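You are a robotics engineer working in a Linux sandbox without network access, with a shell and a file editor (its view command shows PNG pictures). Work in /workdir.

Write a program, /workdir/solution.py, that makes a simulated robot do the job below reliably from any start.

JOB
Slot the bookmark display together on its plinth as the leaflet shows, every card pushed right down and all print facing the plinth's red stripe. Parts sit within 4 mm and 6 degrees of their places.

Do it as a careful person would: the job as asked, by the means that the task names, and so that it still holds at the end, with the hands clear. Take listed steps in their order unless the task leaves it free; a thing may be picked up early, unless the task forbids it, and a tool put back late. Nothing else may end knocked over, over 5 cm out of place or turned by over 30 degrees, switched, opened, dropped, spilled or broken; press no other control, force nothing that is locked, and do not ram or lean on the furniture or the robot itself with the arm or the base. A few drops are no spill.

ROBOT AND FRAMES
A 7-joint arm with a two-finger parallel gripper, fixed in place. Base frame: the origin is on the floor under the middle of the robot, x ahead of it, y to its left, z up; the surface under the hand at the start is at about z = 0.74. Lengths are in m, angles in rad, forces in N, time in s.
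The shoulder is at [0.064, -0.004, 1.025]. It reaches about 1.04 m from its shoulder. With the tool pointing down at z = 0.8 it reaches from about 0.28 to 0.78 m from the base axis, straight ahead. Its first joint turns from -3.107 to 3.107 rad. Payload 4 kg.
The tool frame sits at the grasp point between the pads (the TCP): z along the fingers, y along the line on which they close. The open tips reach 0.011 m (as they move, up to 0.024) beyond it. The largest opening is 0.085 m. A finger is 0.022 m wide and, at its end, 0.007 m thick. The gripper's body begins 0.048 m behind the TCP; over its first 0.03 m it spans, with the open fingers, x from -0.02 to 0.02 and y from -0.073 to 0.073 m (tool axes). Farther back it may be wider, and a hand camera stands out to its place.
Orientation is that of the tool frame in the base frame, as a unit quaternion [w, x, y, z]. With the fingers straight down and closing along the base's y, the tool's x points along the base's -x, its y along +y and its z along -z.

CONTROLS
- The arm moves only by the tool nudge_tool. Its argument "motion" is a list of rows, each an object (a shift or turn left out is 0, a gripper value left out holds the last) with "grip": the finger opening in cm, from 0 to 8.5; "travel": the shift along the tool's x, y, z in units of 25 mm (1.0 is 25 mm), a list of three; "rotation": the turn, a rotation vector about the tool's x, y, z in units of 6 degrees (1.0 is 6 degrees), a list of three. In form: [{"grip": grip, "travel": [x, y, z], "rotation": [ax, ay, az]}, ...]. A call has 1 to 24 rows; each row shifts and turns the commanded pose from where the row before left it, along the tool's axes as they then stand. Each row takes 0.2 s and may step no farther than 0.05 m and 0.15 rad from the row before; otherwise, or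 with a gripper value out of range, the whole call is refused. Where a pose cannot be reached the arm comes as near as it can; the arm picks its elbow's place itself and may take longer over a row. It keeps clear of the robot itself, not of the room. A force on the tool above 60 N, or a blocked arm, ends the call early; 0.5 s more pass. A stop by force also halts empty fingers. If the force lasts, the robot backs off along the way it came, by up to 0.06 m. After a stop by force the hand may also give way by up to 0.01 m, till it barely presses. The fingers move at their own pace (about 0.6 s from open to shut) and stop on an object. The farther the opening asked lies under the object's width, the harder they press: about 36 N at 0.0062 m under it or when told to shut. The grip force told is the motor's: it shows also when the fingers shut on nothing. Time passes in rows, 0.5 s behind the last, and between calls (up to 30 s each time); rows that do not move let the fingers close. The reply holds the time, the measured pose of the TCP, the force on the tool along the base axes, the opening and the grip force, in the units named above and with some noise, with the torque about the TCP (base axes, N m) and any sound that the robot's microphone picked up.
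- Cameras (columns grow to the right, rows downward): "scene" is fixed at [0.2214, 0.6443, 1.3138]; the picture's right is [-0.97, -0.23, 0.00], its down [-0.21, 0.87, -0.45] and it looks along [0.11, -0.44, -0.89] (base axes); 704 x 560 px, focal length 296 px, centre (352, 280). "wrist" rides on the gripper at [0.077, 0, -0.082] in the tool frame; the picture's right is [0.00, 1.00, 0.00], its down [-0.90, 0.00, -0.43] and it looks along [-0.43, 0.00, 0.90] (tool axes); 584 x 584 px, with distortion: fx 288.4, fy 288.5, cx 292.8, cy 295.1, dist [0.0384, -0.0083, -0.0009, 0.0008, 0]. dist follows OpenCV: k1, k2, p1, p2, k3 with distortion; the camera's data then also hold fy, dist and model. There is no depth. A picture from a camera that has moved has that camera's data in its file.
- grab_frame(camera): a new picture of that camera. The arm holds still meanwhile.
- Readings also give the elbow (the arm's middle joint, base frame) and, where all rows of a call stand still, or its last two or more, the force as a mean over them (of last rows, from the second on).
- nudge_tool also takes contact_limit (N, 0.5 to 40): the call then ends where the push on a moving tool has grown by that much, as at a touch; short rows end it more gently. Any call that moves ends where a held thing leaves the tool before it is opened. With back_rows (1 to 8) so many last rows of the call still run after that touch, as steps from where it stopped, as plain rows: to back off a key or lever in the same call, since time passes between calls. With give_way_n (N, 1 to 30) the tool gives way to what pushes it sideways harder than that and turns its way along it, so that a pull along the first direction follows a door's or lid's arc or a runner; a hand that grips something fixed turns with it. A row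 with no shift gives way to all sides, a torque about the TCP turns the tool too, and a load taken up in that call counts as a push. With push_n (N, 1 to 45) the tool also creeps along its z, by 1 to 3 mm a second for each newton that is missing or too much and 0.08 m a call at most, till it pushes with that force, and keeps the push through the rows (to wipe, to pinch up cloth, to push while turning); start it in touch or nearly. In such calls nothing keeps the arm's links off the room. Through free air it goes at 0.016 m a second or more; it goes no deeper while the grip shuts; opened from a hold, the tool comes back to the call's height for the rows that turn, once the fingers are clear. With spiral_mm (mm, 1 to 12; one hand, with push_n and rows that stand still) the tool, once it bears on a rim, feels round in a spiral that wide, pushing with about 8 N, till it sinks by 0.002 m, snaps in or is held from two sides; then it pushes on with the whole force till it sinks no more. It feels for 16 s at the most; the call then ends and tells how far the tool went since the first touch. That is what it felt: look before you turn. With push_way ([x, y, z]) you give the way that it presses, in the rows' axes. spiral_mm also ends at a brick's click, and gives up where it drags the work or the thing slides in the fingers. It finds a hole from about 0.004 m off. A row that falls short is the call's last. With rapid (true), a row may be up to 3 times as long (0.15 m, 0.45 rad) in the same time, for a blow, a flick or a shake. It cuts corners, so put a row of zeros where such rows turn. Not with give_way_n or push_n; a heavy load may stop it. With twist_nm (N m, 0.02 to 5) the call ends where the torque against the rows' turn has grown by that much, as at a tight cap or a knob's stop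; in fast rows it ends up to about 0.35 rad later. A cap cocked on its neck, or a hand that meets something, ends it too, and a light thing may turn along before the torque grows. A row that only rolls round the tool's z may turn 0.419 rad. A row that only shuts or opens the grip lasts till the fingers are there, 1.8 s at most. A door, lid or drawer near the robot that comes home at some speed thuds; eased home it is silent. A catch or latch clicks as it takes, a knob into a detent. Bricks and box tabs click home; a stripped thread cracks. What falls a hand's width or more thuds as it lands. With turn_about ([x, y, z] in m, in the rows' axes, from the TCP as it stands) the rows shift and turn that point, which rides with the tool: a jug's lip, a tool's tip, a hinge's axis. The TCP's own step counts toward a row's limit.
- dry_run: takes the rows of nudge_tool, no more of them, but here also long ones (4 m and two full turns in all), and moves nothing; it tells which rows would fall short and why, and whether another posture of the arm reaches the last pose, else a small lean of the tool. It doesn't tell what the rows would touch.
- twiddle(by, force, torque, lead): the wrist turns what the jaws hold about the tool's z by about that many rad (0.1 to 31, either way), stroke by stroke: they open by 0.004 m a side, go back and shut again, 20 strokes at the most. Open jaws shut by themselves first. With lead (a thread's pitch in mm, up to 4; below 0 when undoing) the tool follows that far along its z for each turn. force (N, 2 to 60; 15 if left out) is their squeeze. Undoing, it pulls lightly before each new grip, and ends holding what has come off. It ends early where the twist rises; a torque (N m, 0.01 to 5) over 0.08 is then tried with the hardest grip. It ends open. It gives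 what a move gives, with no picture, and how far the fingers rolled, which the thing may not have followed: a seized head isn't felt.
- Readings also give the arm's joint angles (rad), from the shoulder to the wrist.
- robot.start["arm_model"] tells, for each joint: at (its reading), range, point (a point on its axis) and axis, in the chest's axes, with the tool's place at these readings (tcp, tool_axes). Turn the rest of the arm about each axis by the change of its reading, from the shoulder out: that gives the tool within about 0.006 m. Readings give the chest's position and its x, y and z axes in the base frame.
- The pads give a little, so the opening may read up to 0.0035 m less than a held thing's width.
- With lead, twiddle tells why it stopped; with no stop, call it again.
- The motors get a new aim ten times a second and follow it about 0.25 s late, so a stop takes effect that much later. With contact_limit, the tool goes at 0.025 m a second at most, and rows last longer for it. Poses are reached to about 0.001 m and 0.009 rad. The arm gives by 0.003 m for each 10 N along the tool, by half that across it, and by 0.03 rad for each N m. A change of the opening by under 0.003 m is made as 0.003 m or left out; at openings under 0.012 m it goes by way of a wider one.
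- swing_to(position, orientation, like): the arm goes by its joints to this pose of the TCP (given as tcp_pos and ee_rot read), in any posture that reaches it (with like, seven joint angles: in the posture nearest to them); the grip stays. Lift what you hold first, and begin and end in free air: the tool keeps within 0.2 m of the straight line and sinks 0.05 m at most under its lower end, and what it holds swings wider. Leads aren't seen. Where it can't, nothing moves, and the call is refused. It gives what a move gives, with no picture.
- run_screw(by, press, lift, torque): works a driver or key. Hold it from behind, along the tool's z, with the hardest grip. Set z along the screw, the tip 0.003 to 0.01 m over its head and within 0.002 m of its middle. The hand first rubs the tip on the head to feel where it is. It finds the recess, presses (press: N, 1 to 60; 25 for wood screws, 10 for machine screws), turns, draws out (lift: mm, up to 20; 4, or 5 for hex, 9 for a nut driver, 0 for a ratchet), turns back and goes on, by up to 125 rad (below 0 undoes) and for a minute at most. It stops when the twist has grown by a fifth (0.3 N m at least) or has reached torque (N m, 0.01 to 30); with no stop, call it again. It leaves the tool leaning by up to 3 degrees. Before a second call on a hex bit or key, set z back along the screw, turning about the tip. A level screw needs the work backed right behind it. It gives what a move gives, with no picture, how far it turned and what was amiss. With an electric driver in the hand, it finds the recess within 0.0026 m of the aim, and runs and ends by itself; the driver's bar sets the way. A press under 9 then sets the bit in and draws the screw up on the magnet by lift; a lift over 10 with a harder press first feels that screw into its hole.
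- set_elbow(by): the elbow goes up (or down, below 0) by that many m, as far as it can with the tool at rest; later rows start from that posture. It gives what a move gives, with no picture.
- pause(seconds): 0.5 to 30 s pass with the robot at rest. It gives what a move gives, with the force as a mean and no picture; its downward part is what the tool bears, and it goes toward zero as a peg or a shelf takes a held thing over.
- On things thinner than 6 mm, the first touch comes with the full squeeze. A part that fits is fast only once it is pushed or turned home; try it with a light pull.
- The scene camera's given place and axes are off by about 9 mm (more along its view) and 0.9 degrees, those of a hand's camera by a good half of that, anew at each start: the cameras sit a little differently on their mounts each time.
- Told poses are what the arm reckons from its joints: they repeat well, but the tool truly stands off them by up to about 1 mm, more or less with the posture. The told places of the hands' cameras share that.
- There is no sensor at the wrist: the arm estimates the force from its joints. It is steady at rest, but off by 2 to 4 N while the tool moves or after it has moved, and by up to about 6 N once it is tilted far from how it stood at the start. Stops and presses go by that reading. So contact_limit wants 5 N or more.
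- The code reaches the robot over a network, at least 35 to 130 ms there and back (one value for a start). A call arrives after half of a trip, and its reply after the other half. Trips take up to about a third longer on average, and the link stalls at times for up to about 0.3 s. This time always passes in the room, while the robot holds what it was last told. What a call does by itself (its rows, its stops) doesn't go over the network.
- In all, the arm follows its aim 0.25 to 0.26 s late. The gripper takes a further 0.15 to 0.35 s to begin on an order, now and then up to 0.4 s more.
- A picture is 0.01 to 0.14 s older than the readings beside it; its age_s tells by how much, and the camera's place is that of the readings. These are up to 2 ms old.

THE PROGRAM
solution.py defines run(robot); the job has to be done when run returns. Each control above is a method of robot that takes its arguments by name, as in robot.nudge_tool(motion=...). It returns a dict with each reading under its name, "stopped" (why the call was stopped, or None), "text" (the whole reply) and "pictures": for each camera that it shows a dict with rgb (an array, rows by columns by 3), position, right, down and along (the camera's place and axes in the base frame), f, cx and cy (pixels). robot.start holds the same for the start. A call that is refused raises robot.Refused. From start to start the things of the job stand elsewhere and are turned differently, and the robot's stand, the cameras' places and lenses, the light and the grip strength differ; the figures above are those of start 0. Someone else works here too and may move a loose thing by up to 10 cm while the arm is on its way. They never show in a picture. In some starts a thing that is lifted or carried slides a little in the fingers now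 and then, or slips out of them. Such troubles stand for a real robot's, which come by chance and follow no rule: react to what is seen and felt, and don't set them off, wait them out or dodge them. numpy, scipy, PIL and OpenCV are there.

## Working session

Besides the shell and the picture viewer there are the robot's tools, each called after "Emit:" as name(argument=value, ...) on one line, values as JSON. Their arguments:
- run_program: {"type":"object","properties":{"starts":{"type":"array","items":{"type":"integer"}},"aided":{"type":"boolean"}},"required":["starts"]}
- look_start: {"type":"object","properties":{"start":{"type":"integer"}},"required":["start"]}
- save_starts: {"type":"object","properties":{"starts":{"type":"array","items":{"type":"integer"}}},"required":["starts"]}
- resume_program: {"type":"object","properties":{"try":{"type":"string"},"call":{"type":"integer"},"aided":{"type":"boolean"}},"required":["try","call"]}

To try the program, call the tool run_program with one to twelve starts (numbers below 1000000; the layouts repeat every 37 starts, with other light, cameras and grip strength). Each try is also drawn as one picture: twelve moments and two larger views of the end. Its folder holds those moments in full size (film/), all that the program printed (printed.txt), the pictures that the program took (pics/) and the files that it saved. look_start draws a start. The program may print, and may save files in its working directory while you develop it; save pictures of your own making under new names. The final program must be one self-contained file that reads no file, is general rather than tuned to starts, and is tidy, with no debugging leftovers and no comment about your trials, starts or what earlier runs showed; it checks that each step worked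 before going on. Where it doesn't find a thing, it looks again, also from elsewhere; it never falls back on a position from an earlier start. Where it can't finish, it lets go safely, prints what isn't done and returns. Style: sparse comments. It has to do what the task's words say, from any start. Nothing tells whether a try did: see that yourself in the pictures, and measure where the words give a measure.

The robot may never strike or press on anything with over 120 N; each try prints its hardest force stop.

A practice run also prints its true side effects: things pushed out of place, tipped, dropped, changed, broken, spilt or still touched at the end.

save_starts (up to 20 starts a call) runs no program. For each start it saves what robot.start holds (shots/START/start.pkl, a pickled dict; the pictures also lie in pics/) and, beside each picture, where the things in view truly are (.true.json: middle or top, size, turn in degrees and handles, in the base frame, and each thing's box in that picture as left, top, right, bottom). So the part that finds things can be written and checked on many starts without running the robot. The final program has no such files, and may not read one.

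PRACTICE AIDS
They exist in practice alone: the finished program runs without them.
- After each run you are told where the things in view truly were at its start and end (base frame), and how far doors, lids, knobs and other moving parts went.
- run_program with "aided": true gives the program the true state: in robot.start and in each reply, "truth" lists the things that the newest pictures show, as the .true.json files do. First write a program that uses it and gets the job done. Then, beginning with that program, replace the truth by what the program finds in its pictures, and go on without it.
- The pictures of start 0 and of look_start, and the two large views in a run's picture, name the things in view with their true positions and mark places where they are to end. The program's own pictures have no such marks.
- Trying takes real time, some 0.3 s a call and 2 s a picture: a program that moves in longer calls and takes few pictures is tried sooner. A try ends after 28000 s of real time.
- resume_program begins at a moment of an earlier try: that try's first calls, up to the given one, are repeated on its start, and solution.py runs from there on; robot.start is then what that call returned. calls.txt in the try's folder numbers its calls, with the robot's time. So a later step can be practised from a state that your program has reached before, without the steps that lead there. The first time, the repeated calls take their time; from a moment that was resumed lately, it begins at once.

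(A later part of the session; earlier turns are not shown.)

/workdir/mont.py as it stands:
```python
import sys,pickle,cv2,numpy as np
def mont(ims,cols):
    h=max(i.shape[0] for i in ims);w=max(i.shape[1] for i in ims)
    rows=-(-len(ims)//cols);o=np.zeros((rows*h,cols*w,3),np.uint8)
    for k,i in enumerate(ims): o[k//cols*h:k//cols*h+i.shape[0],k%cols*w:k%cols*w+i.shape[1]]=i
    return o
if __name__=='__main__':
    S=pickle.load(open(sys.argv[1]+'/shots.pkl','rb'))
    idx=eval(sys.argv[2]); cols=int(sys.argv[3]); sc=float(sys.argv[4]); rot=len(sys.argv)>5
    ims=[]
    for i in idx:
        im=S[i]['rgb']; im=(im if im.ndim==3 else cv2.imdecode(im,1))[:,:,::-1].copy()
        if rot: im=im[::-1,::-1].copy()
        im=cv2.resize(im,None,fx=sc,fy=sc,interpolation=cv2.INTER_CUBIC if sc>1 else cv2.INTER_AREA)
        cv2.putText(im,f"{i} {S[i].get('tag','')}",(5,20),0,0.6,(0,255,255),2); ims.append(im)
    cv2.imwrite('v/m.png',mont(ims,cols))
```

Emit:
run_program(starts=[1,2,5,10,11,13,14,17,29,30,31,32], aided=true)

```text
start 1: the program ran to its end; ended at 309 s after 153 calls; force stops 0; side effects: none; picture: runs/052_start1/film.png
truly, at the start (base frame, m): display plinth middle [0.34, 0.463, 0.746], turned -25.0 degrees; yellow tier card middle [0.431, 0.254, 0.781], turned -50.0 degrees; orange tier card middle [0.467, 0.285, 0.793], turned -50.0 degrees; red tier card middle [0.504, 0.316, 0.804], turned -50.0 degrees; header card middle [0.54, 0.347, 0.818], turned -50.0 degrees; side card middle [0.173, 0.546, 0.809], turned -48.0 degrees; side card middle [0.099, 0.627, 0.809], turned -48.0 degrees; divider card middle [0.128, 0.58, 0.813], turned -48.0 degrees; grooved card holder middle [0.486, 0.301, 0.753], turned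 -50.0 degrees; bookmark display leaflet middle [0.532, 0.61, 0.873], turned -54.0 degrees; grooved card holder middle [0.136, 0.587, 0.753], turned 42.0 degrees
truly, at the end (base frame, m): display plinth middle [0.34, 0.463, 0.746], turned -25.0 degrees; yellow tier card middle [0.32, 0.419, 0.787], turned -25.0 degrees; orange tier card middle [0.476, 0.288, 0.793], turned -53.0 degrees; red tier card middle [0.514, 0.317, 0.804], turned -53.0 degrees; header card middle [0.552, 0.346, 0.818], turned -53.0 degrees; side card middle [0.396, 0.437, 0.804], turned -25.0 degrees; side card middle [0.283, 0.489, 0.804], turned -25.0 degrees; divider card middle [0.128, 0.58, 0.813], turned -48.0 degrees; grooved card holder middle [0.495, 0.302, 0.753], turned -53.0 degrees; grooved card holder middle [0.136, 0.586, 0.753], turned 42.0 degrees; bookmark display leaflet middle [0.532, 0.61, 0.873], turned -54.0 degrees
DROP yellow tier ['carry', 'fetch', 'place'] t 156.6 [0.4245, 0.2754, 0.9722] call 85
  seek yellow tier calls 87-102 37s base None true[ 0.5  0.2 -0.2] yaw -0.2 tilt 44/44
  plan cost 8.9 open 0.018 pitch 24 at [85.6 -8.6 44.1] askew 0 lean 60 8s
  feel yellow tier
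  stand yellow tier calls 112-128 21s base 2 
  rescue yellow tier calls 102-128 61s base 2 
Not done: (test ends here) recovered. Still to slot in: yellow tier, orange tier, red tier, divider, header.
t 309.2 calls 153

start 2: the program ran to its end; ended at 344 s after 160 calls; force stops 0; side effects: none; picture: runs/052_start2/film.png
truly, at the start (base frame, m): display plinth middle [0.381, 0.47, 0.746], turned 102.0 degrees; yellow tier card middle [0.461, 0.172, 0.781], turned -47.0 degrees; orange tier card middle [0.496, 0.205, 0.793], turned -47.0 degrees; red tier card middle [0.531, 0.238, 0.804], turned -47.0 degrees; header card middle [0.566, 0.27, 0.818], turned -47.0 degrees; side card middle [0.222, 0.537, 0.809], turned -35.0 degrees; side card middle [0.133, 0.6, 0.809], turned -35.0 degrees; divider card middle [0.172, 0.56, 0.813], turned -35.0 degrees; grooved card holder middle [0.178, 0.568, 0.753], turned 55.0 degrees
truly, at the end (base frame, m): display plinth middle [0.38, 0.47, 0.746], turned 101.0 degrees; yellow tier card middle [0.427, 0.479, 0.787], turned 101.0 degrees; orange tier card middle [0.389, 0.472, 0.799], turned 101.0 degrees; red tier card middle [0.365, 0.275, 0.745], turned -113.0 degrees; header card middle [0.566, 0.27, 0.818], turned -47.0 degrees; side card middle [0.368, 0.531, 0.804], turned 101.0 degrees; side card middle [0.392, 0.409, 0.804], turned 101.0 degrees; divider card middle [0.171, 0.56, 0.813], turned -35.0 degrees; grooved card holder middle [0.514, 0.221, 0.753], turned -47.0 degrees
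DROP red tier ['carry', 'fetch', 'place'] t 262.8 [0.4843, 0.3174, 1.0247] call 137
  seek red tier calls 139-159 63s base None true[ 0.2 -0.5 -0.3] yaw 0.3 tilt 93/93
  plan none 2s
  rescue red tier calls 159-159 0s base None 
Not done: the red tier lies where the fingers can't get round it. Still to slot in: red tier, divider, header.
t 343.6 calls 160

start 5: the program ran to its end; ended at 484 s after 236 calls; force stops 0; side effects: none; picture: runs/052_start5/film.png
truly, at the start (base frame, m): display plinth middle [0.461, 0.4, 0.746], turned -154.0 degrees; yellow tier card middle [0.613, 0.186, 0.781], turned -15.0 degrees; orange tier card middle [0.625, 0.232, 0.793], turned -15.0 degrees; red tier card middle [0.637, 0.279, 0.804], turned -15.0 degrees; header card middle [0.65, 0.325, 0.818], turned -15.0 degrees; side card middle [0.319, 0.482, 0.809], turned -68.0 degrees; side card middle [0.278, 0.584, 0.809], turned -68.0 degrees; divider card middle [0.289, 0.529, 0.813], turned -68.0 degrees; grooved card holder middle [0.631, 0.256, 0.753], turned -15.0 degrees; grooved card holder middle [0.298, 0.533, 0.753], turned 22.0 degrees; bookmark display leaflet middle [0.678, 0.592, 0.873], turned -55.0 degrees
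truly, at the end (base frame, m): display plinth middle [0.461, 0.398, 0.746], turned -155.0 degrees; yellow tier card middle [0.44, 0.442, 0.787], turned -155.0 degrees; orange tier card middle [0.457, 0.407, 0.799], turned -155.0 degrees; red tier card middle [0.473, 0.372, 0.81], turned -155.0 degrees; header card middle [0.65, 0.326, 0.818], turned -15.0 degrees; side card middle [0.405, 0.372, 0.804], turned -155.0 degrees; side card middle [0.517, 0.425, 0.804], turned -155.0 degrees; divider card middle [0.435, 0.612, 0.742], turned -6.0 degrees; bookmark display leaflet middle [0.678, 0.592, 0.873], turned -55.0 degrees; grooved card holder middle [0.298, 0.533, 0.753], turned 22.0 degrees; grooved card holder middle [0.631, 0.256, 0.753], turned -15.0 degrees
  feel side card 1
  no lift side card 2 call 64
  no lift side card 2 call 78
  feel side card 2
  no lift yellow tier call 119
DROP divider ['carry', 'fetch', 'place'] t 395.7 [0.4824, 0.399, 1.0285] call 207
  refused swing_to ['look_round', 'seek'] it found no way there; nothing moved
  refused swing_to ['look_round', 'seek'] it found no way there; nothing moved
  stop ['look_round', 'seek', 'place'] None call 230
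  seek divider calls 209-233 73s base None true[-0.8 -0.5  0.7] yaw 2.6 tilt 90/90
  plan none 2s
  rescue divider calls 233-233 0s base None 
Not done: the divider lies where the fingers can't get round it. Still to slot in: divider, header.
t 484.2 calls 234

start 10: the program ran to its end; ended at 478 s after 213 calls; force stops 0; side effects: none; picture: runs/052_start10/film.png
truly, at the start (base frame, m): display plinth middle [0.441, 0.499, 0.746], turned 16.0 degrees; yellow tier card middle [0.486, 0.252, 0.781], turned -47.0 degrees; orange tier card middle [0.521, 0.284, 0.793], turned -47.0 degrees; red tier card middle [0.557, 0.317, 0.804], turned -47.0 degrees; header card middle [0.592, 0.349, 0.818], turned -47.0 degrees; side card middle [0.264, 0.562, 0.809], turned -59.0 degrees; side card middle [0.208, 0.656, 0.809], turned -59.0 degrees; divider card middle [0.227, 0.604, 0.813], turned -59.0 degrees; grooved card holder middle [0.236, 0.609, 0.753], turned 31.0 degrees
truly, at the end (base frame, m): display plinth middle [0.443, 0.5, 0.746], turned 16.0 degrees; yellow tier card middle [0.456, 0.454, 0.787], turned 16.0 degrees; orange tier card middle [0.446, 0.492, 0.799], turned 16.0 degrees; red tier card middle [0.586, 0.327, 0.804], turned -65.0 degrees; header card middle [0.629, 0.347, 0.818], turned -65.0 degrees; side card middle [0.503, 0.517, 0.804], turned 16.0 degrees; side card middle [0.383, 0.483, 0.804], turned 16.0 degrees; divider card middle [0.228, 0.603, 0.813], turned -59.0 degrees; grooved card holder middle [0.564, 0.316, 0.753], turned -65.0 degrees; grooved card holder middle [0.236, 0.608, 0.753], turned 31.0 degrees; bookmark display leaflet middle [0.562, 0.751, 0.873], turned -53.0 degrees
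DROP orange tier ['carry', 'fetch', 'place'] t 198.9 [0.5175, 0.3094, 0.9943] call 109
  seek orange tier calls 111-125 37s base None true[-0.  -0.3  0.9] yaw 0.6 tilt 30/29
  plan cost 7.1 open 0.021 pitch 24 at [79.9 -6.4 47. ] askew 0 lean 75 3s
  refused swing_to ['stand', 'rescue'] it found no way there; nothing moved
  refused swing_to ['stand', 'rescue'] it found no way there; nothing moved
  refused swing_to ['stand', 'rescue'] it found no way there; nothing moved
  stop ['stand', 'rescue', 'place'] None call 140
  stand orange tier calls 135-143 29s base None 
  rescue orange tier calls 125-143 68s base None 
  seek orange tier calls 143-158 40s base None true[-0.2  0.4 -0.1] yaw -0.2 tilt 26/25
  plan cost 3.3 open 0.013 pitch 0 at [94.   0.  41.1] askew 0 lean 75 5s
  feel orange tier
  stand orange tier calls 168-184 20s base 1 
  rescue orange tier calls 158-184 76s base 1 
Not done: (test ends here) recovered. Still to slot in: orange tier, red tier, divider, header.
t 477.5 calls 210

start 11: the program ran to its end; ended at 288 s after 122 calls; force stops 0; side effects: none; picture: runs/052_start11/film.png
truly, at the start (base frame, m): display plinth middle [0.44, 0.423, 0.746], turned 63.0 degrees; yellow tier card middle [0.501, 0.203, 0.781], turned -53.0 degrees; orange tier card middle [0.539, 0.231, 0.793], turned -53.0 degrees; red tier card middle [0.578, 0.26, 0.804], turned -53.0 degrees; header card middle [0.616, 0.289, 0.818], turned -53.0 degrees; side card middle [0.29, 0.564, 0.809], turned -77.0 degrees; side card middle [0.265, 0.672, 0.809], turned -77.0 degrees; divider card middle [0.268, 0.616, 0.813], turned -77.0 degrees; grooved card holder middle [0.278, 0.618, 0.753], turned 13.0 degrees
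truly, at the end (base frame, m): display plinth middle [0.437, 0.422, 0.746], turned 64.0 degrees; yellow tier card middle [0.501, 0.203, 0.781], turned -53.0 degrees; orange tier card middle [0.539, 0.231, 0.793], turned -53.0 degrees; red tier card middle [0.578, 0.26, 0.804], turned -53.0 degrees; header card middle [0.616, 0.289, 0.818], turned -53.0 degrees; side card middle [0.464, 0.476, 0.804], turned 64.0 degrees; side card middle [0.258, 0.67, 0.809], turned -77.0 degrees; divider card middle [0.261, 0.614, 0.813], turned -77.0 degrees; grooved card holder middle [0.559, 0.246, 0.753], turned -53.0 degrees; bookmark display leaflet middle [0.615, 0.651, 0.873], turned -46.0 degrees; grooved card holder middle [0.27, 0.617, 0.753], turned 13.0 degrees
DROP side card 1 ['carry', 'fetch', 'place'] t 86.8 [0.3908, 0.5119, 0.9981] call 37
  seek side card 1 calls 39-53 32s base None true[-0.4  0.5  0.4] yaw -67.2 tilt 85/85
  plan cost 5.5 open 0.018 pitch 33 at [ 4.5 -9.8 91.8] askew 0 lean 29 2s
  feel side card 1
  no press side card 1 call 80
  feel side card 1
  stand side card 1 calls 63-93 58s base 1 
  rescue side card 1 calls 53-93 107s base 1 
  feel side card 1
Not done: (test ends here) recovered. Still to slot in: side card 1, side card 2, yellow tier, orange tier, red tier, divider, header.
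t 287.8 calls 122

start 13: the program ran to its end; ended at 550 s after 246 calls; force stops 0; side effects: none; picture: runs/052_start13/film.png
truly, at the start (base frame, m): display plinth middle [0.373, 0.494, 0.746], turned -47.0 degrees; yellow tier card middle [0.548, 0.326, 0.781], turned -24.0 degrees; orange tier card middle [0.568, 0.37, 0.793], turned -24.0 degrees; red tier card middle [0.588, 0.414, 0.804], turned -24.0 degrees; header card middle [0.607, 0.458, 0.818], turned -24.0 degrees; side card middle [0.225, 0.564, 0.809], turned -69.0 degrees; side card middle [0.185, 0.667, 0.809], turned -69.0 degrees; divider card middle [0.196, 0.612, 0.813], turned -69.0 degrees; grooved card holder middle [0.578, 0.392, 0.753], turned -24.0 degrees; bookmark display leaflet middle [0.663, 0.644, 0.873], turned -48.0 degrees
truly, at the end (base frame, m): display plinth middle [0.373, 0.493, 0.746], turned -48.0 degrees; yellow tier card middle [0.338, 0.461, 0.787], turned -48.0 degrees; orange tier card middle [0.367, 0.487, 0.799], turned -48.0 degrees; red tier card middle [0.395, 0.513, 0.81], turned -47.0 degrees; header card middle [0.372, 0.685, 0.748], turned -114.0 degrees; side card middle [0.416, 0.447, 0.804], turned -48.0 degrees; side card middle [0.332, 0.539, 0.804], turned -48.0 degrees; divider card middle [0.367, 0.486, 0.819], turned -48.0 degrees; grooved card holder middle [0.205, 0.615, 0.753], turned 21.0 degrees; grooved card holder middle [0.577, 0.391, 0.753], turned -25.0 degrees; bookmark display leaflet middle [0.669, 0.646, 0.873], turned -49.0 degrees
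DROP header ['carry', 'fetch', 'place'] t 329.6 [0.5856, 0.4696, 1.0261] call 181
  stop ['release', 'place', 'place_once'] None call 183
  seek header calls 183-203 73s base None true[-1.3 -0.8 -1.6] yaw -0.3 tilt 90/90
  plan cost 6.5 open 0.032 pitch -52 at [ 70.7  14.6 131.6] askew 0 lean 46 5s
  refused swing_to ['stand', 'rescue'] it found no way there; nothing moved
  refused swing_to ['stand', 'rescue'] it found no way there; nothing moved
  refused swing_to ['stand', 'rescue'] it found no way there; nothing moved
  refused swing_to ['stand', 'rescue'] it found no way there; nothing moved
  stop ['stand', 'rescue', 'place'] None call 217
  stand header calls 213-220 28s base None 
  rescue header calls 203-220 77s base None 
  refused swing_to ['look_round', 'seek'] it found no way there; nothing moved
  refused swing_to ['look_round', 'seek'] it found no way there; nothing moved
  seek header calls 220-239 48s base None true[-0.3  1.7  1. ] yaw 0.0 tilt 90/90
  plan none 3s
  rescue header calls 239-239 0s base None 
Not done: the header lies where the fingers can't get round it. Still to slot in: header.
t 549.8 calls 240

start 14: the program ran to its end; ended at 338 s after 155 calls; force stops 0; side effects: none; picture: runs/052_start14/film.png
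truly, at the start (base frame, m): display plinth middle [0.42, 0.407, 0.746], turned -123.0 degrees; yellow tier card middle [0.647, 0.118, 0.781], turned -16.0 degrees; orange tier card middle [0.66, 0.164, 0.793], turned -16.0 degrees; red tier card middle [0.673, 0.21, 0.804], turned -16.0 degrees; header card middle [0.686, 0.257, 0.818], turned -16.0 degrees; side card middle [0.329, 0.499, 0.809], turned -43.0 degrees; side card middle [0.248, 0.574, 0.809], turned -43.0 degrees; divider card middle [0.282, 0.529, 0.813], turned -43.0 degrees; grooved card holder middle [0.666, 0.187, 0.753], turned -16.0 degrees; grooved card holder middle [0.289, 0.537, 0.753], turned 47.0 degrees
truly, at the end (base frame, m): display plinth middle [0.421, 0.408, 0.746], turned -124.0 degrees; yellow tier card middle [0.381, 0.435, 0.787], turned -124.0 degrees; orange tier card middle [0.66, 0.17, 0.793], turned -13.0 degrees; red tier card middle [0.672, 0.218, 0.804], turned -13.0 degrees; header card middle [0.683, 0.264, 0.818], turned -13.0 degrees; side card middle [0.386, 0.357, 0.804], turned -124.0 degrees; side card middle [0.456, 0.461, 0.804], turned -124.0 degrees; divider card middle [0.281, 0.53, 0.813], turned -43.0 degrees; grooved card holder middle [0.288, 0.537, 0.753], turned 47.0 degrees; bookmark display leaflet middle [0.638, 0.637, 0.873], turned -49.0 degrees
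DROP yellow tier ['carry', 'fetch', 'place'] t 162.7 [0.6424, 0.1319, 0.9724] call 84
  seek yellow tier calls 86-107 68s base None true[-0.2 -1.7 -0.8] yaw 0.3 tilt 42/44
  plan cost 6.8 open 0.015 pitch 12 at [-81.8  -3.3  40.8] askew 0 lean 75 3s
  stand yellow tier calls 117-129 15s base 2 
  rescue yellow tier calls 107-129 54s base 2 
Not done: (test ends here) recovered. Still to slot in: yellow tier, orange tier, red tier, divider, header.
t 338.2 calls 155

start 17: the program ran to its end; ended at 475 s after 244 calls; force stops 0; side effects: none; picture: runs/052_start17/film.png
truly, at the start (base frame, m): display plinth middle [0.429, 0.392, 0.746], turned -137.0 degrees; yellow tier card middle [0.514, 0.226, 0.781], turned -56.0 degrees; orange tier card middle [0.554, 0.253, 0.793], turned -56.0 degrees; red tier card middle [0.594, 0.279, 0.804], turned -56.0 degrees; header card middle [0.633, 0.306, 0.818], turned -56.0 degrees; side card middle [0.299, 0.549, 0.809], turned -39.0 degrees; side card middle [0.213, 0.618, 0.809], turned -39.0 degrees; divider card middle [0.249, 0.576, 0.813], turned -39.0 degrees; grooved card holder middle [0.574, 0.266, 0.753], turned -56.0 degrees; bookmark display leaflet middle [0.587, 0.603, 0.873], turned -53.0 degrees
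truly, at the end (base frame, m): display plinth middle [0.428, 0.392, 0.746], turned -137.0 degrees; yellow tier card middle [0.396, 0.428, 0.787], turned -137.0 degrees; orange tier card middle [0.422, 0.399, 0.799], turned -137.0 degrees; red tier card middle [0.448, 0.371, 0.81], turned -137.0 degrees; header card middle [0.634, 0.305, 0.818], turned -57.0 degrees; side card middle [0.383, 0.35, 0.804], turned -137.0 degrees; side card middle [0.474, 0.435, 0.804], turned -137.0 degrees; divider card middle [0.421, 0.4, 0.819], turned -138.0 degrees; grooved card holder middle [0.258, 0.585, 0.753], turned 49.0 degrees; grooved card holder middle [0.574, 0.266, 0.753], turned -57.0 degrees; bookmark display leaflet middle [0.587, 0.603, 0.873], turned -53.0 degrees
  no lift side card 1 call 37
DROP divider ['carry', 'fetch', 'place'] t 296.1 [0.2808, 0.5781, 1.0298] call 171
  seek divider calls 173-193 64s base None true[-0.5 -0.   0.4] yaw 169.5 tilt 90/90
  plan cost 2.7 open 0.024 pitch 33 at [-38.8  -7.7  96.7] askew 0 lean 33 7s
  feel divider
  stand divider calls 203-219 36s base 1 
  rescue divider calls 193-219 73s base 1 
Not done: (test ends here) recovered. Still to slot in: divider, header.
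t 475.2 calls 244

start 29: the program ran to its end; ended at 268 s after 128 calls; force stops 0; side effects: none; picture: runs/052_start29/film.png
truly, at the start (base frame, m): display plinth middle [0.455, 0.438, 0.746], turned 162.0 degrees; yellow tier card middle [0.559, 0.214, 0.781], turned -73.0 degrees; orange tier card middle [0.605, 0.228, 0.793], turned -73.0 degrees; red tier card middle [0.651, 0.242, 0.804], turned -73.0 degrees; header card middle [0.697, 0.256, 0.818], turned -73.0 degrees; side card middle [0.278, 0.495, 0.809], turned -55.0 degrees; side card middle [0.214, 0.585, 0.809], turned -55.0 degrees; divider card middle [0.238, 0.534, 0.813], turned -55.0 degrees; grooved card holder middle [0.246, 0.54, 0.753], turned 35.0 degrees; bookmark display leaflet middle [0.649, 0.573, 0.873], turned -46.0 degrees; grooved card holder middle [0.628, 0.235, 0.753], turned -73.0 degrees
truly, at the end (base frame, m): display plinth middle [0.455, 0.438, 0.746], turned 162.0 degrees; yellow tier card middle [0.47, 0.484, 0.787], turned 163.0 degrees; orange tier card middle [0.605, 0.228, 0.793], turned -73.0 degrees; red tier card middle [0.651, 0.242, 0.804], turned -73.0 degrees; header card middle [0.697, 0.256, 0.818], turned -73.0 degrees; side card middle [0.396, 0.457, 0.804], turned 163.0 degrees; side card middle [0.514, 0.42, 0.804], turned 163.0 degrees; divider card middle [0.238, 0.534, 0.813], turned -55.0 degrees; bookmark display leaflet middle [0.649, 0.573, 0.873], turned -46.0 degrees; grooved card holder middle [0.246, 0.539, 0.753], turned 35.0 degrees
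DROP yellow tier ['carry', 'fetch', 'place'] t 174.6 [0.5586, 0.2147, 0.9643] call 86
  seek yellow tier calls 88-103 31s base 2 true[0.1 0.5 0.5] yaw -0.1 tilt 0/0
Not done: (test ends here) recovered. Still to slot in: yellow tier, orange tier, red tier, divider, header.
t 267.8 calls 128

start 30: the program ran to its end; ended at 491 s after 224 calls; force stops 0; side effects: none; picture: runs/052_start30/film.png
truly, at the start (base frame, m): display plinth middle [0.436, 0.486, 0.746], turned -160.0 degrees; yellow tier card middle [0.504, 0.199, 0.781], turned -49.0 degrees; orange tier card middle [0.54, 0.231, 0.793], turned -49.0 degrees; red tier card middle [0.577, 0.262, 0.804], turned -49.0 degrees; header card middle [0.613, 0.294, 0.818], turned -49.0 degrees; side card middle [0.256, 0.528, 0.809], turned -58.0 degrees; side card middle [0.199, 0.622, 0.809], turned -58.0 degrees; divider card middle [0.219, 0.57, 0.813], turned -58.0 degrees; grooved card holder middle [0.558, 0.247, 0.753], turned -49.0 degrees
truly, at the end (base frame, m): display plinth middle [0.436, 0.486, 0.746], turned -160.0 degrees; yellow tier card middle [0.42, 0.532, 0.787], turned -160.0 degrees; orange tier card middle [0.537, 0.229, 0.793], turned -49.0 degrees; red tier card middle [0.574, 0.26, 0.804], turned -49.0 degrees; header card middle [0.61, 0.292, 0.818], turned -49.0 degrees; side card middle [0.378, 0.466, 0.804], turned -160.0 degrees; side card middle [0.495, 0.508, 0.804], turned -160.0 degrees; divider card middle [0.219, 0.57, 0.813], turned -60.0 degrees; grooved card holder middle [0.228, 0.575, 0.753], turned 30.0 degrees; bookmark display leaflet middle [0.683, 0.637, 0.873], turned -51.0 degrees
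DROP yellow tier ['carry', 'fetch', 'place'] t 169.4 [0.5054, 0.1992, 0.9724] call 85
  seek yellow tier calls 87-102 31s base None true[-0.6  0.3  0.2] yaw 0.1 tilt 114/115
  plan cost 6.9 open 0.014 pitch -33 at [90.5 11.2 29.2] askew 90 lean 0 22s
  refused swing_to ['stand', 'rescue'] it found no way there; nothing moved
  feel yellow tier
  no press yellow tier call 133
  feel yellow tier
  stand yellow tier calls 112-146 70s base None 
  rescue yellow tier calls 102-146 124s base None 
  seek yellow tier calls 146-161 33s base None true[ 0.8 -0.   0.3] yaw 1.0 tilt 90/90
  plan cost 0.7 open 0.013 pitch 0 at [21.2  0.  73.4] askew 0 lean 15 4s
  refused swing_to ['rescue', 'place'] it found no way there; nothing moved
  refused swing_to ['stand', 'rescue'] it found no way there; nothing moved
  feel yellow tier
  stand yellow tier calls 175-195 34s base 2 
  rescue yellow tier calls 161-195 80s base 2 
Not done: (test ends here) recovered. Still to slot in: yellow tier, orange tier, red tier, divider, header.
t 491.1 calls 221

start 31: the program ran to its end; ended at 374 s after 178 calls; force stops 0; side effects: none; picture: runs/052_start31/film.png
truly, at the start (base frame, m): display plinth middle [0.375, 0.348, 0.746], turned 130.0 degrees; yellow tier card middle [0.453, 0.163, 0.781], turned -61.0 degrees; orange tier card middle [0.495, 0.187, 0.793], turned -61.0 degrees; red tier card middle [0.537, 0.21, 0.804], turned -61.0 degrees; header card middle [0.579, 0.233, 0.818], turned -61.0 degrees; side card middle [0.274, 0.517, 0.809], turned -31.0 degrees; side card middle [0.18, 0.574, 0.809], turned -31.0 degrees; divider card middle [0.222, 0.537, 0.813], turned -31.0 degrees; grooved card holder middle [0.516, 0.198, 0.753], turned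 -61.0 degrees
truly, at the end (base frame, m): display plinth middle [0.373, 0.349, 0.746], turned 130.0 degrees; yellow tier card middle [0.409, 0.379, 0.787], turned 130.0 degrees; orange tier card middle [0.38, 0.355, 0.799], turned 130.0 degrees; red tier card middle [0.351, 0.33, 0.81], turned 130.0 degrees; header card middle [0.577, 0.233, 0.818], turned -61.0 degrees; side card middle [0.333, 0.396, 0.804], turned 130.0 degrees; side card middle [0.413, 0.301, 0.804], turned 130.0 degrees; divider card middle [0.222, 0.537, 0.813], turned -31.0 degrees; bookmark display leaflet middle [0.638, 0.509, 0.873], turned -35.0 degrees; grooved card holder middle [0.514, 0.197, 0.753], turned -61.0 degrees; grooved card holder middle [0.227, 0.546, 0.753], turned 59.0 degrees
DROP red tier ['carry', 'fetch', 'place'] t 265.2 [0.5302, 0.2152, 1.0239] call 137
  seek red tier calls 139-153 38s base 2 true[ 0.2 -1.2  0.5] yaw -0.3 tilt 0/1
Not done: (test ends here) recovered. Still to slot in: red tier, divider, header.
t 374.0 calls 178

start 32: the program ran to its end; ended at 270 s after 132 calls; force stops 0; side effects: none; picture: runs/052_start32/film.png
truly, at the start (base frame, m): display plinth middle [0.372, 0.47, 0.746], turned -99.0 degrees; yellow tier card middle [0.482, 0.245, 0.781], turned -66.0 degrees; orange tier card middle [0.526, 0.264, 0.793], turned -66.0 degrees; red tier card middle [0.57, 0.284, 0.804], turned -66.0 degrees; header card middle [0.614, 0.303, 0.818], turned -66.0 degrees; side card middle [0.187, 0.534, 0.809], turned -59.0 degrees; side card middle [0.13, 0.629, 0.809], turned -59.0 degrees; divider card middle [0.15, 0.576, 0.813], turned -59.0 degrees; grooved card holder middle [0.548, 0.274, 0.753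], turned -66.0 degrees; grooved card holder middle [0.158, 0.581, 0.753], turned 31.0 degrees; bookmark display leaflet middle [0.585, 0.623, 0.873], turned -38.0 degrees
truly, at the end (base frame, m): display plinth middle [0.374, 0.465, 0.746], turned -96.0 degrees; yellow tier card middle [0.482, 0.245, 0.781], turned -66.0 degrees; orange tier card middle [0.526, 0.264, 0.793], turned -66.0 degrees; red tier card middle [0.57, 0.284, 0.804], turned -66.0 degrees; header card middle [0.614, 0.303, 0.818], turned -66.0 degrees; side card middle [0.368, 0.404, 0.804], turned -96.0 degrees; side card middle [0.38, 0.527, 0.804], turned -96.0 degrees; divider card middle [0.152, 0.572, 0.813], turned -59.0 degrees; bookmark display leaflet middle [0.585, 0.623, 0.873], turned -38.0 degrees; grooved card holder middle [0.16, 0.577, 0.753], turned 31.0 degrees; grooved card holder middle [0.548, 0.274, 0.753], turned -66.0 degrees
DROP side card 2 ['carry', 'fetch', 'place'] t 115.1 [0.3684, 0.5628, 0.9978] call 60
  seek side card 2 calls 62-76 37s base None true[-0.7  0.3  0.6] yaw -89.6 tilt 90/90
  plan cost 3.0 open 0.02 pitch -24 at [-28.1   5.9  68.2] askew 0 lean 29 2s
  refused swing_to ['stand', 'rescue'] it found no way there; nothing moved
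  feel side card 2
  stand side card 2 calls 86-106 31s base 1 
  rescue side card 2 calls 76-106 72s base 1 
Not done: (test ends here) recovered. Still to slot in: side card 2, yellow tier, orange tier, red tier, divider, header.
t 269.7 calls 131
```

```bash
cd /workdir; for r in 10 13; do echo == $r; sed -n '/-- rescue/,/-- seek/p' runs/052_start$r/log.txt | head -32 | sed 's/np.float64//g' | python -c "
import sys,re
for l in sys.stdin: print(re.sub(r'(\d\.\d\d\d)\d+',r'\1',l.rstrip())[:330])"; done; python - <<'EOF'
import pickle
s=pickle.load(open('/workdir/shots/0/start.pkl','rb')); print(s['arm_model']['range'])
EOF
```

```text
== 10
-- rescue
  plan cost 7.1 open 0.021 pitch 24 at [79.9 -6.4 47. ] askew 0 lean 75 3s
    swing like [-0.15, 1.1, -0.22, 0.63, -0.84, 1.95, 1.53] got [-0.16, 1.11, -0.24, 0.63, -0.83, 1.94, 1.53]
[44] rescue<place<place_once t=262.6 call=129
    fit orange 1 0.96 282 [ 0.2  0.3  0.7 -0.1  0.1  0.2] true[-0.4 -0.6  0.2] yaw 0.5 tilt 30/29
-- stand
  refused swing_to ['stand', 'rescue'] it found no way there; nothing moved
{'position': [0.196, 0.522, 1.081], 'orientation': [(-0.152), (0.789), (0.218), (0.552)], 'like': [1.404, 0.478, -0.634, 1.949, -1.540, -1.433, 0.833]}
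    swing like [0.13, 0.78, -0.35, 1.22, -0.95, 1.16, 1.46] got [0.12, 0.78, -0.36, 1.2, -0.94, 1.17, 1.43]
    swing like [0.45, 0.71, -0.42, 1.41, -1.1, 0.51, 1.31] got [0.47, 0.67, -0.37, 1.37, -1.07, 0.56, 1.23]
    swing like [0.77, 0.63, -0.49, 1.59, -1.25, -0.14, 1.15] got [1.05, 0.52, -0.04, 1.53, -0.88, 0.12, 0.6]
  refused swing_to ['stand', 'rescue'] it found no way there; nothing moved
{'position': [0.279, 0.630, 1.081], 'orientation': [(-0.238), (0.828), (0.280), (0.422)], 'like': [1.084, 0.554, -0.564, 1.768, -1.393, -0.785, 0.990]}
  refused swing_to ['stand', 'rescue'] it found no way there; nothing moved
{'position': [0.196, 0.522, 1.081], 'orientation': [(-0.152), (0.789), (0.218), (0.552)], 'like': [1.404, 0.478, -0.634, 1.949, -1.540, -1.433, 0.833]}
    nudge_tool 13 None tcp [0.211, 0.538, 1.081] F [0.8, 0.0, 2.1] o 0.004 STOP None ['joint angles: [1.607, 0.41, -0.251, 1.943, -1.559, -1.152, 0.848]', "out of reach, approached as far as the arm can: row 7 (row 7: the arm would meet the robot's body; short by 0.022 m and 0.052 rad)"]
    nudge_tool 10 6 tcp [0.211, 0.539, 0.815] F [2.1, 0.0, 3.0] o 0.004 STOP stopped in row 9: the force on the tool changed by as much as was asked; the commanded pos
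-- seek
-- rescue
  plan cost 3.3 open 0.013 pitch 0 at [94.   0.  41.1] askew 0 lean 75 5s
    swing like [1.55, 0.77, -0.74, 1.82, -1.51, -1.84, 1.12] got [1.58, 0.77, -0.69, 1.8, -1.52, -1.81, 1.13]
[52] rescue<place<place_once t=389.0 call=162
    fit orange 1 0.81 160 [-0.1  0.3  0.2 -0.4 -0.  -0. ] true[-0.2 -0.3 -0.2] yaw -0.1 tilt 25/25
-- stand
    swing like [1.43, 0.47, -0.64, 1.96, -1.56, -1.45, 0.82] got [1.45, 0.48, -0.61, 1.94, -1.56, -1.44, 0.82]
[53] watch<sight<insert t=408.8 call=173
    fit groove 4 0.62 514 [-1.6 -2.  -0.9 -0.   0.   0.4]
  sight -> True
    nudge_tool 9 8 tcp [0.184, 0.512, 0.808] F [0.6, -1.1, 2.3] o 0.004 STOP stopped in row 6: the force on the tool changed by as much as was asked; the commanded pos
[54] watch<press<insert t=412.6 call=177
    gap 20.5 F [ 0.9 -1.1  2. ]
    nudge_tool 3 None tcp [0.185, 0.513, 0.787] F [0.8, 1.0, 3.7] o 0.004 STOP stopped in row 3: it sank and bears again, or is held from two sides; the commanded pose i
== 13
-- rescue
  plan cost 6.5 open 0.032 pitch -52 at [ 70.7  14.6 131.6] askew 0 lean 46 5s
    swing like [0.36, 1.09, 1.09, 0.52, 1.57, -2.03, 0.29] got [0.38, 1.07, 1.1, 0.55, 1.57, -2.04, 0.29]
[71] rescue<place<place_once t=438.1 call=207
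    fit header 1 0.87 257 [ 0.2 -1.8 -0.  -0.2 -0.2  0.4] true[-1.3  0.7 -1.6] yaw -0.1 tilt 90/90
-- stand
  refused swing_to ['stand', 'rescue'] it found no way there; nothing moved
{'position': [0.162, 0.538, 1.077], 'orientation': [(-0.061), (0.922), (0.166), (0.341)], 'like': [1.386, 0.480, -0.579, 1.446, 0.987, 1.398, -1.796]}
    swing like [0.6, 0.89, 0.6, 0.67, 1.58, -1.32, -0.24] got [0.6, 0.89, 0.61, 0.67, 1.57, -1.32, -0.24]
    swing like [0.79, 0.79, 0.31, 0.87, 1.43, -0.64, -0.63] got [0.8, 0.79, 0.32, 0.87, 1.43, -0.64, -0.63]
  refused swing_to ['stand', 'rescue'] it found no way there; nothing moved
{'position': [0.556, 0.726, 1.238], 'orientation': [(-0.206), (0.629), (0.441), (0.604)], 'like': [0.991, 0.685, 0.012, 1.059, 1.283, 0.040, -1.016]}
  refused swing_to ['stand', 'rescue'] it found no way there; nothing moved
{'position': [0.365, 0.695, 1.134], 'orientation': [(-0.208), (0.835), (0.269), (0.432)], 'like': [1.188, 0.582, -0.283, 1.253, 1.135, 0.719, -1.406]}
  refused swing_to ['stand', 'rescue'] it found no way there; nothing moved
{'position': [0.162, 0.538, 1.077], 'orientation': [(-0.061), (0.922), (0.166), (0.341)], 'like': [1.386, 0.480, -0.579, 1.446, 0.987, 1.398, -1.796]}
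    nudge_tool 24 None tcp [0.339, 0.635, 1.160] F [0.1, -1.9, -0.7] o 0.004 STOP None ['joint angles: [1.89, 1.34, 2.391, 1.232, 1.571, -1.492, -2.566]', "out of reach, approached as far as the arm can: row 16 (row 16: the arm would meet the robot's body; short by 0.01 m and 0.035 rad)"]
    nudge_tool 13 6 tcp [0.337, 0.636, 0.894] F [0.3, -1.8, -0.6] o 0.004 STOP stopped in row 9: the force on the tool changed by as much as was asked; the commanded pos
-- seek
-- rescue
  plan none 3s
[[-3.05433, 3.05433], [-2.19911, 2.19911], [-3.05433, 3.05433], [0.03491, 2.53073], [-3.05433, 3.05433], [-2.04204, 2.04204], [-3.05433, 3.05433]]
```

```bash
cd /workdir; ls runs/052_start13/film; python - <<'EOF'
import cv2,glob,pickle,numpy as np
from mont import mont
fs=sorted(glob.glob('runs/052_start13/film/*'))[-3:-1]+sorted(glob.glob('runs/052_start10/film/*'))[7:9]
ims=[cv2.imread(f) for f in fs]; print(ims[0].shape)
o=mont(ims,2); cv2.imwrite('v/m.png',cv2.resize(o,None,fx=1300/o.shape[1],fy=1300/o.shape[1]))
for i in (0,10,13,21,30): print(pickle.load(open(f'shots/{i}/start.pkl','rb'))['pictures']['scene']['position'])
EOF
```

```text
00_0s.png
01_25s.png
02_53s.png
03_84s.png
04_109s.png
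05_141s.png
06_179s.png
07_227s.png
08_289s.png
09_341s.png
10_449s.png
11_550s.png
(400, 640, 3)
[0.2214 0.6443 1.3138]
[0.3977 0.6456 1.4734]
[0.0571 0.5001 1.3146]
[0.3988 0.6423 1.3151]
[0.4033 0.6466 1.4733]
```

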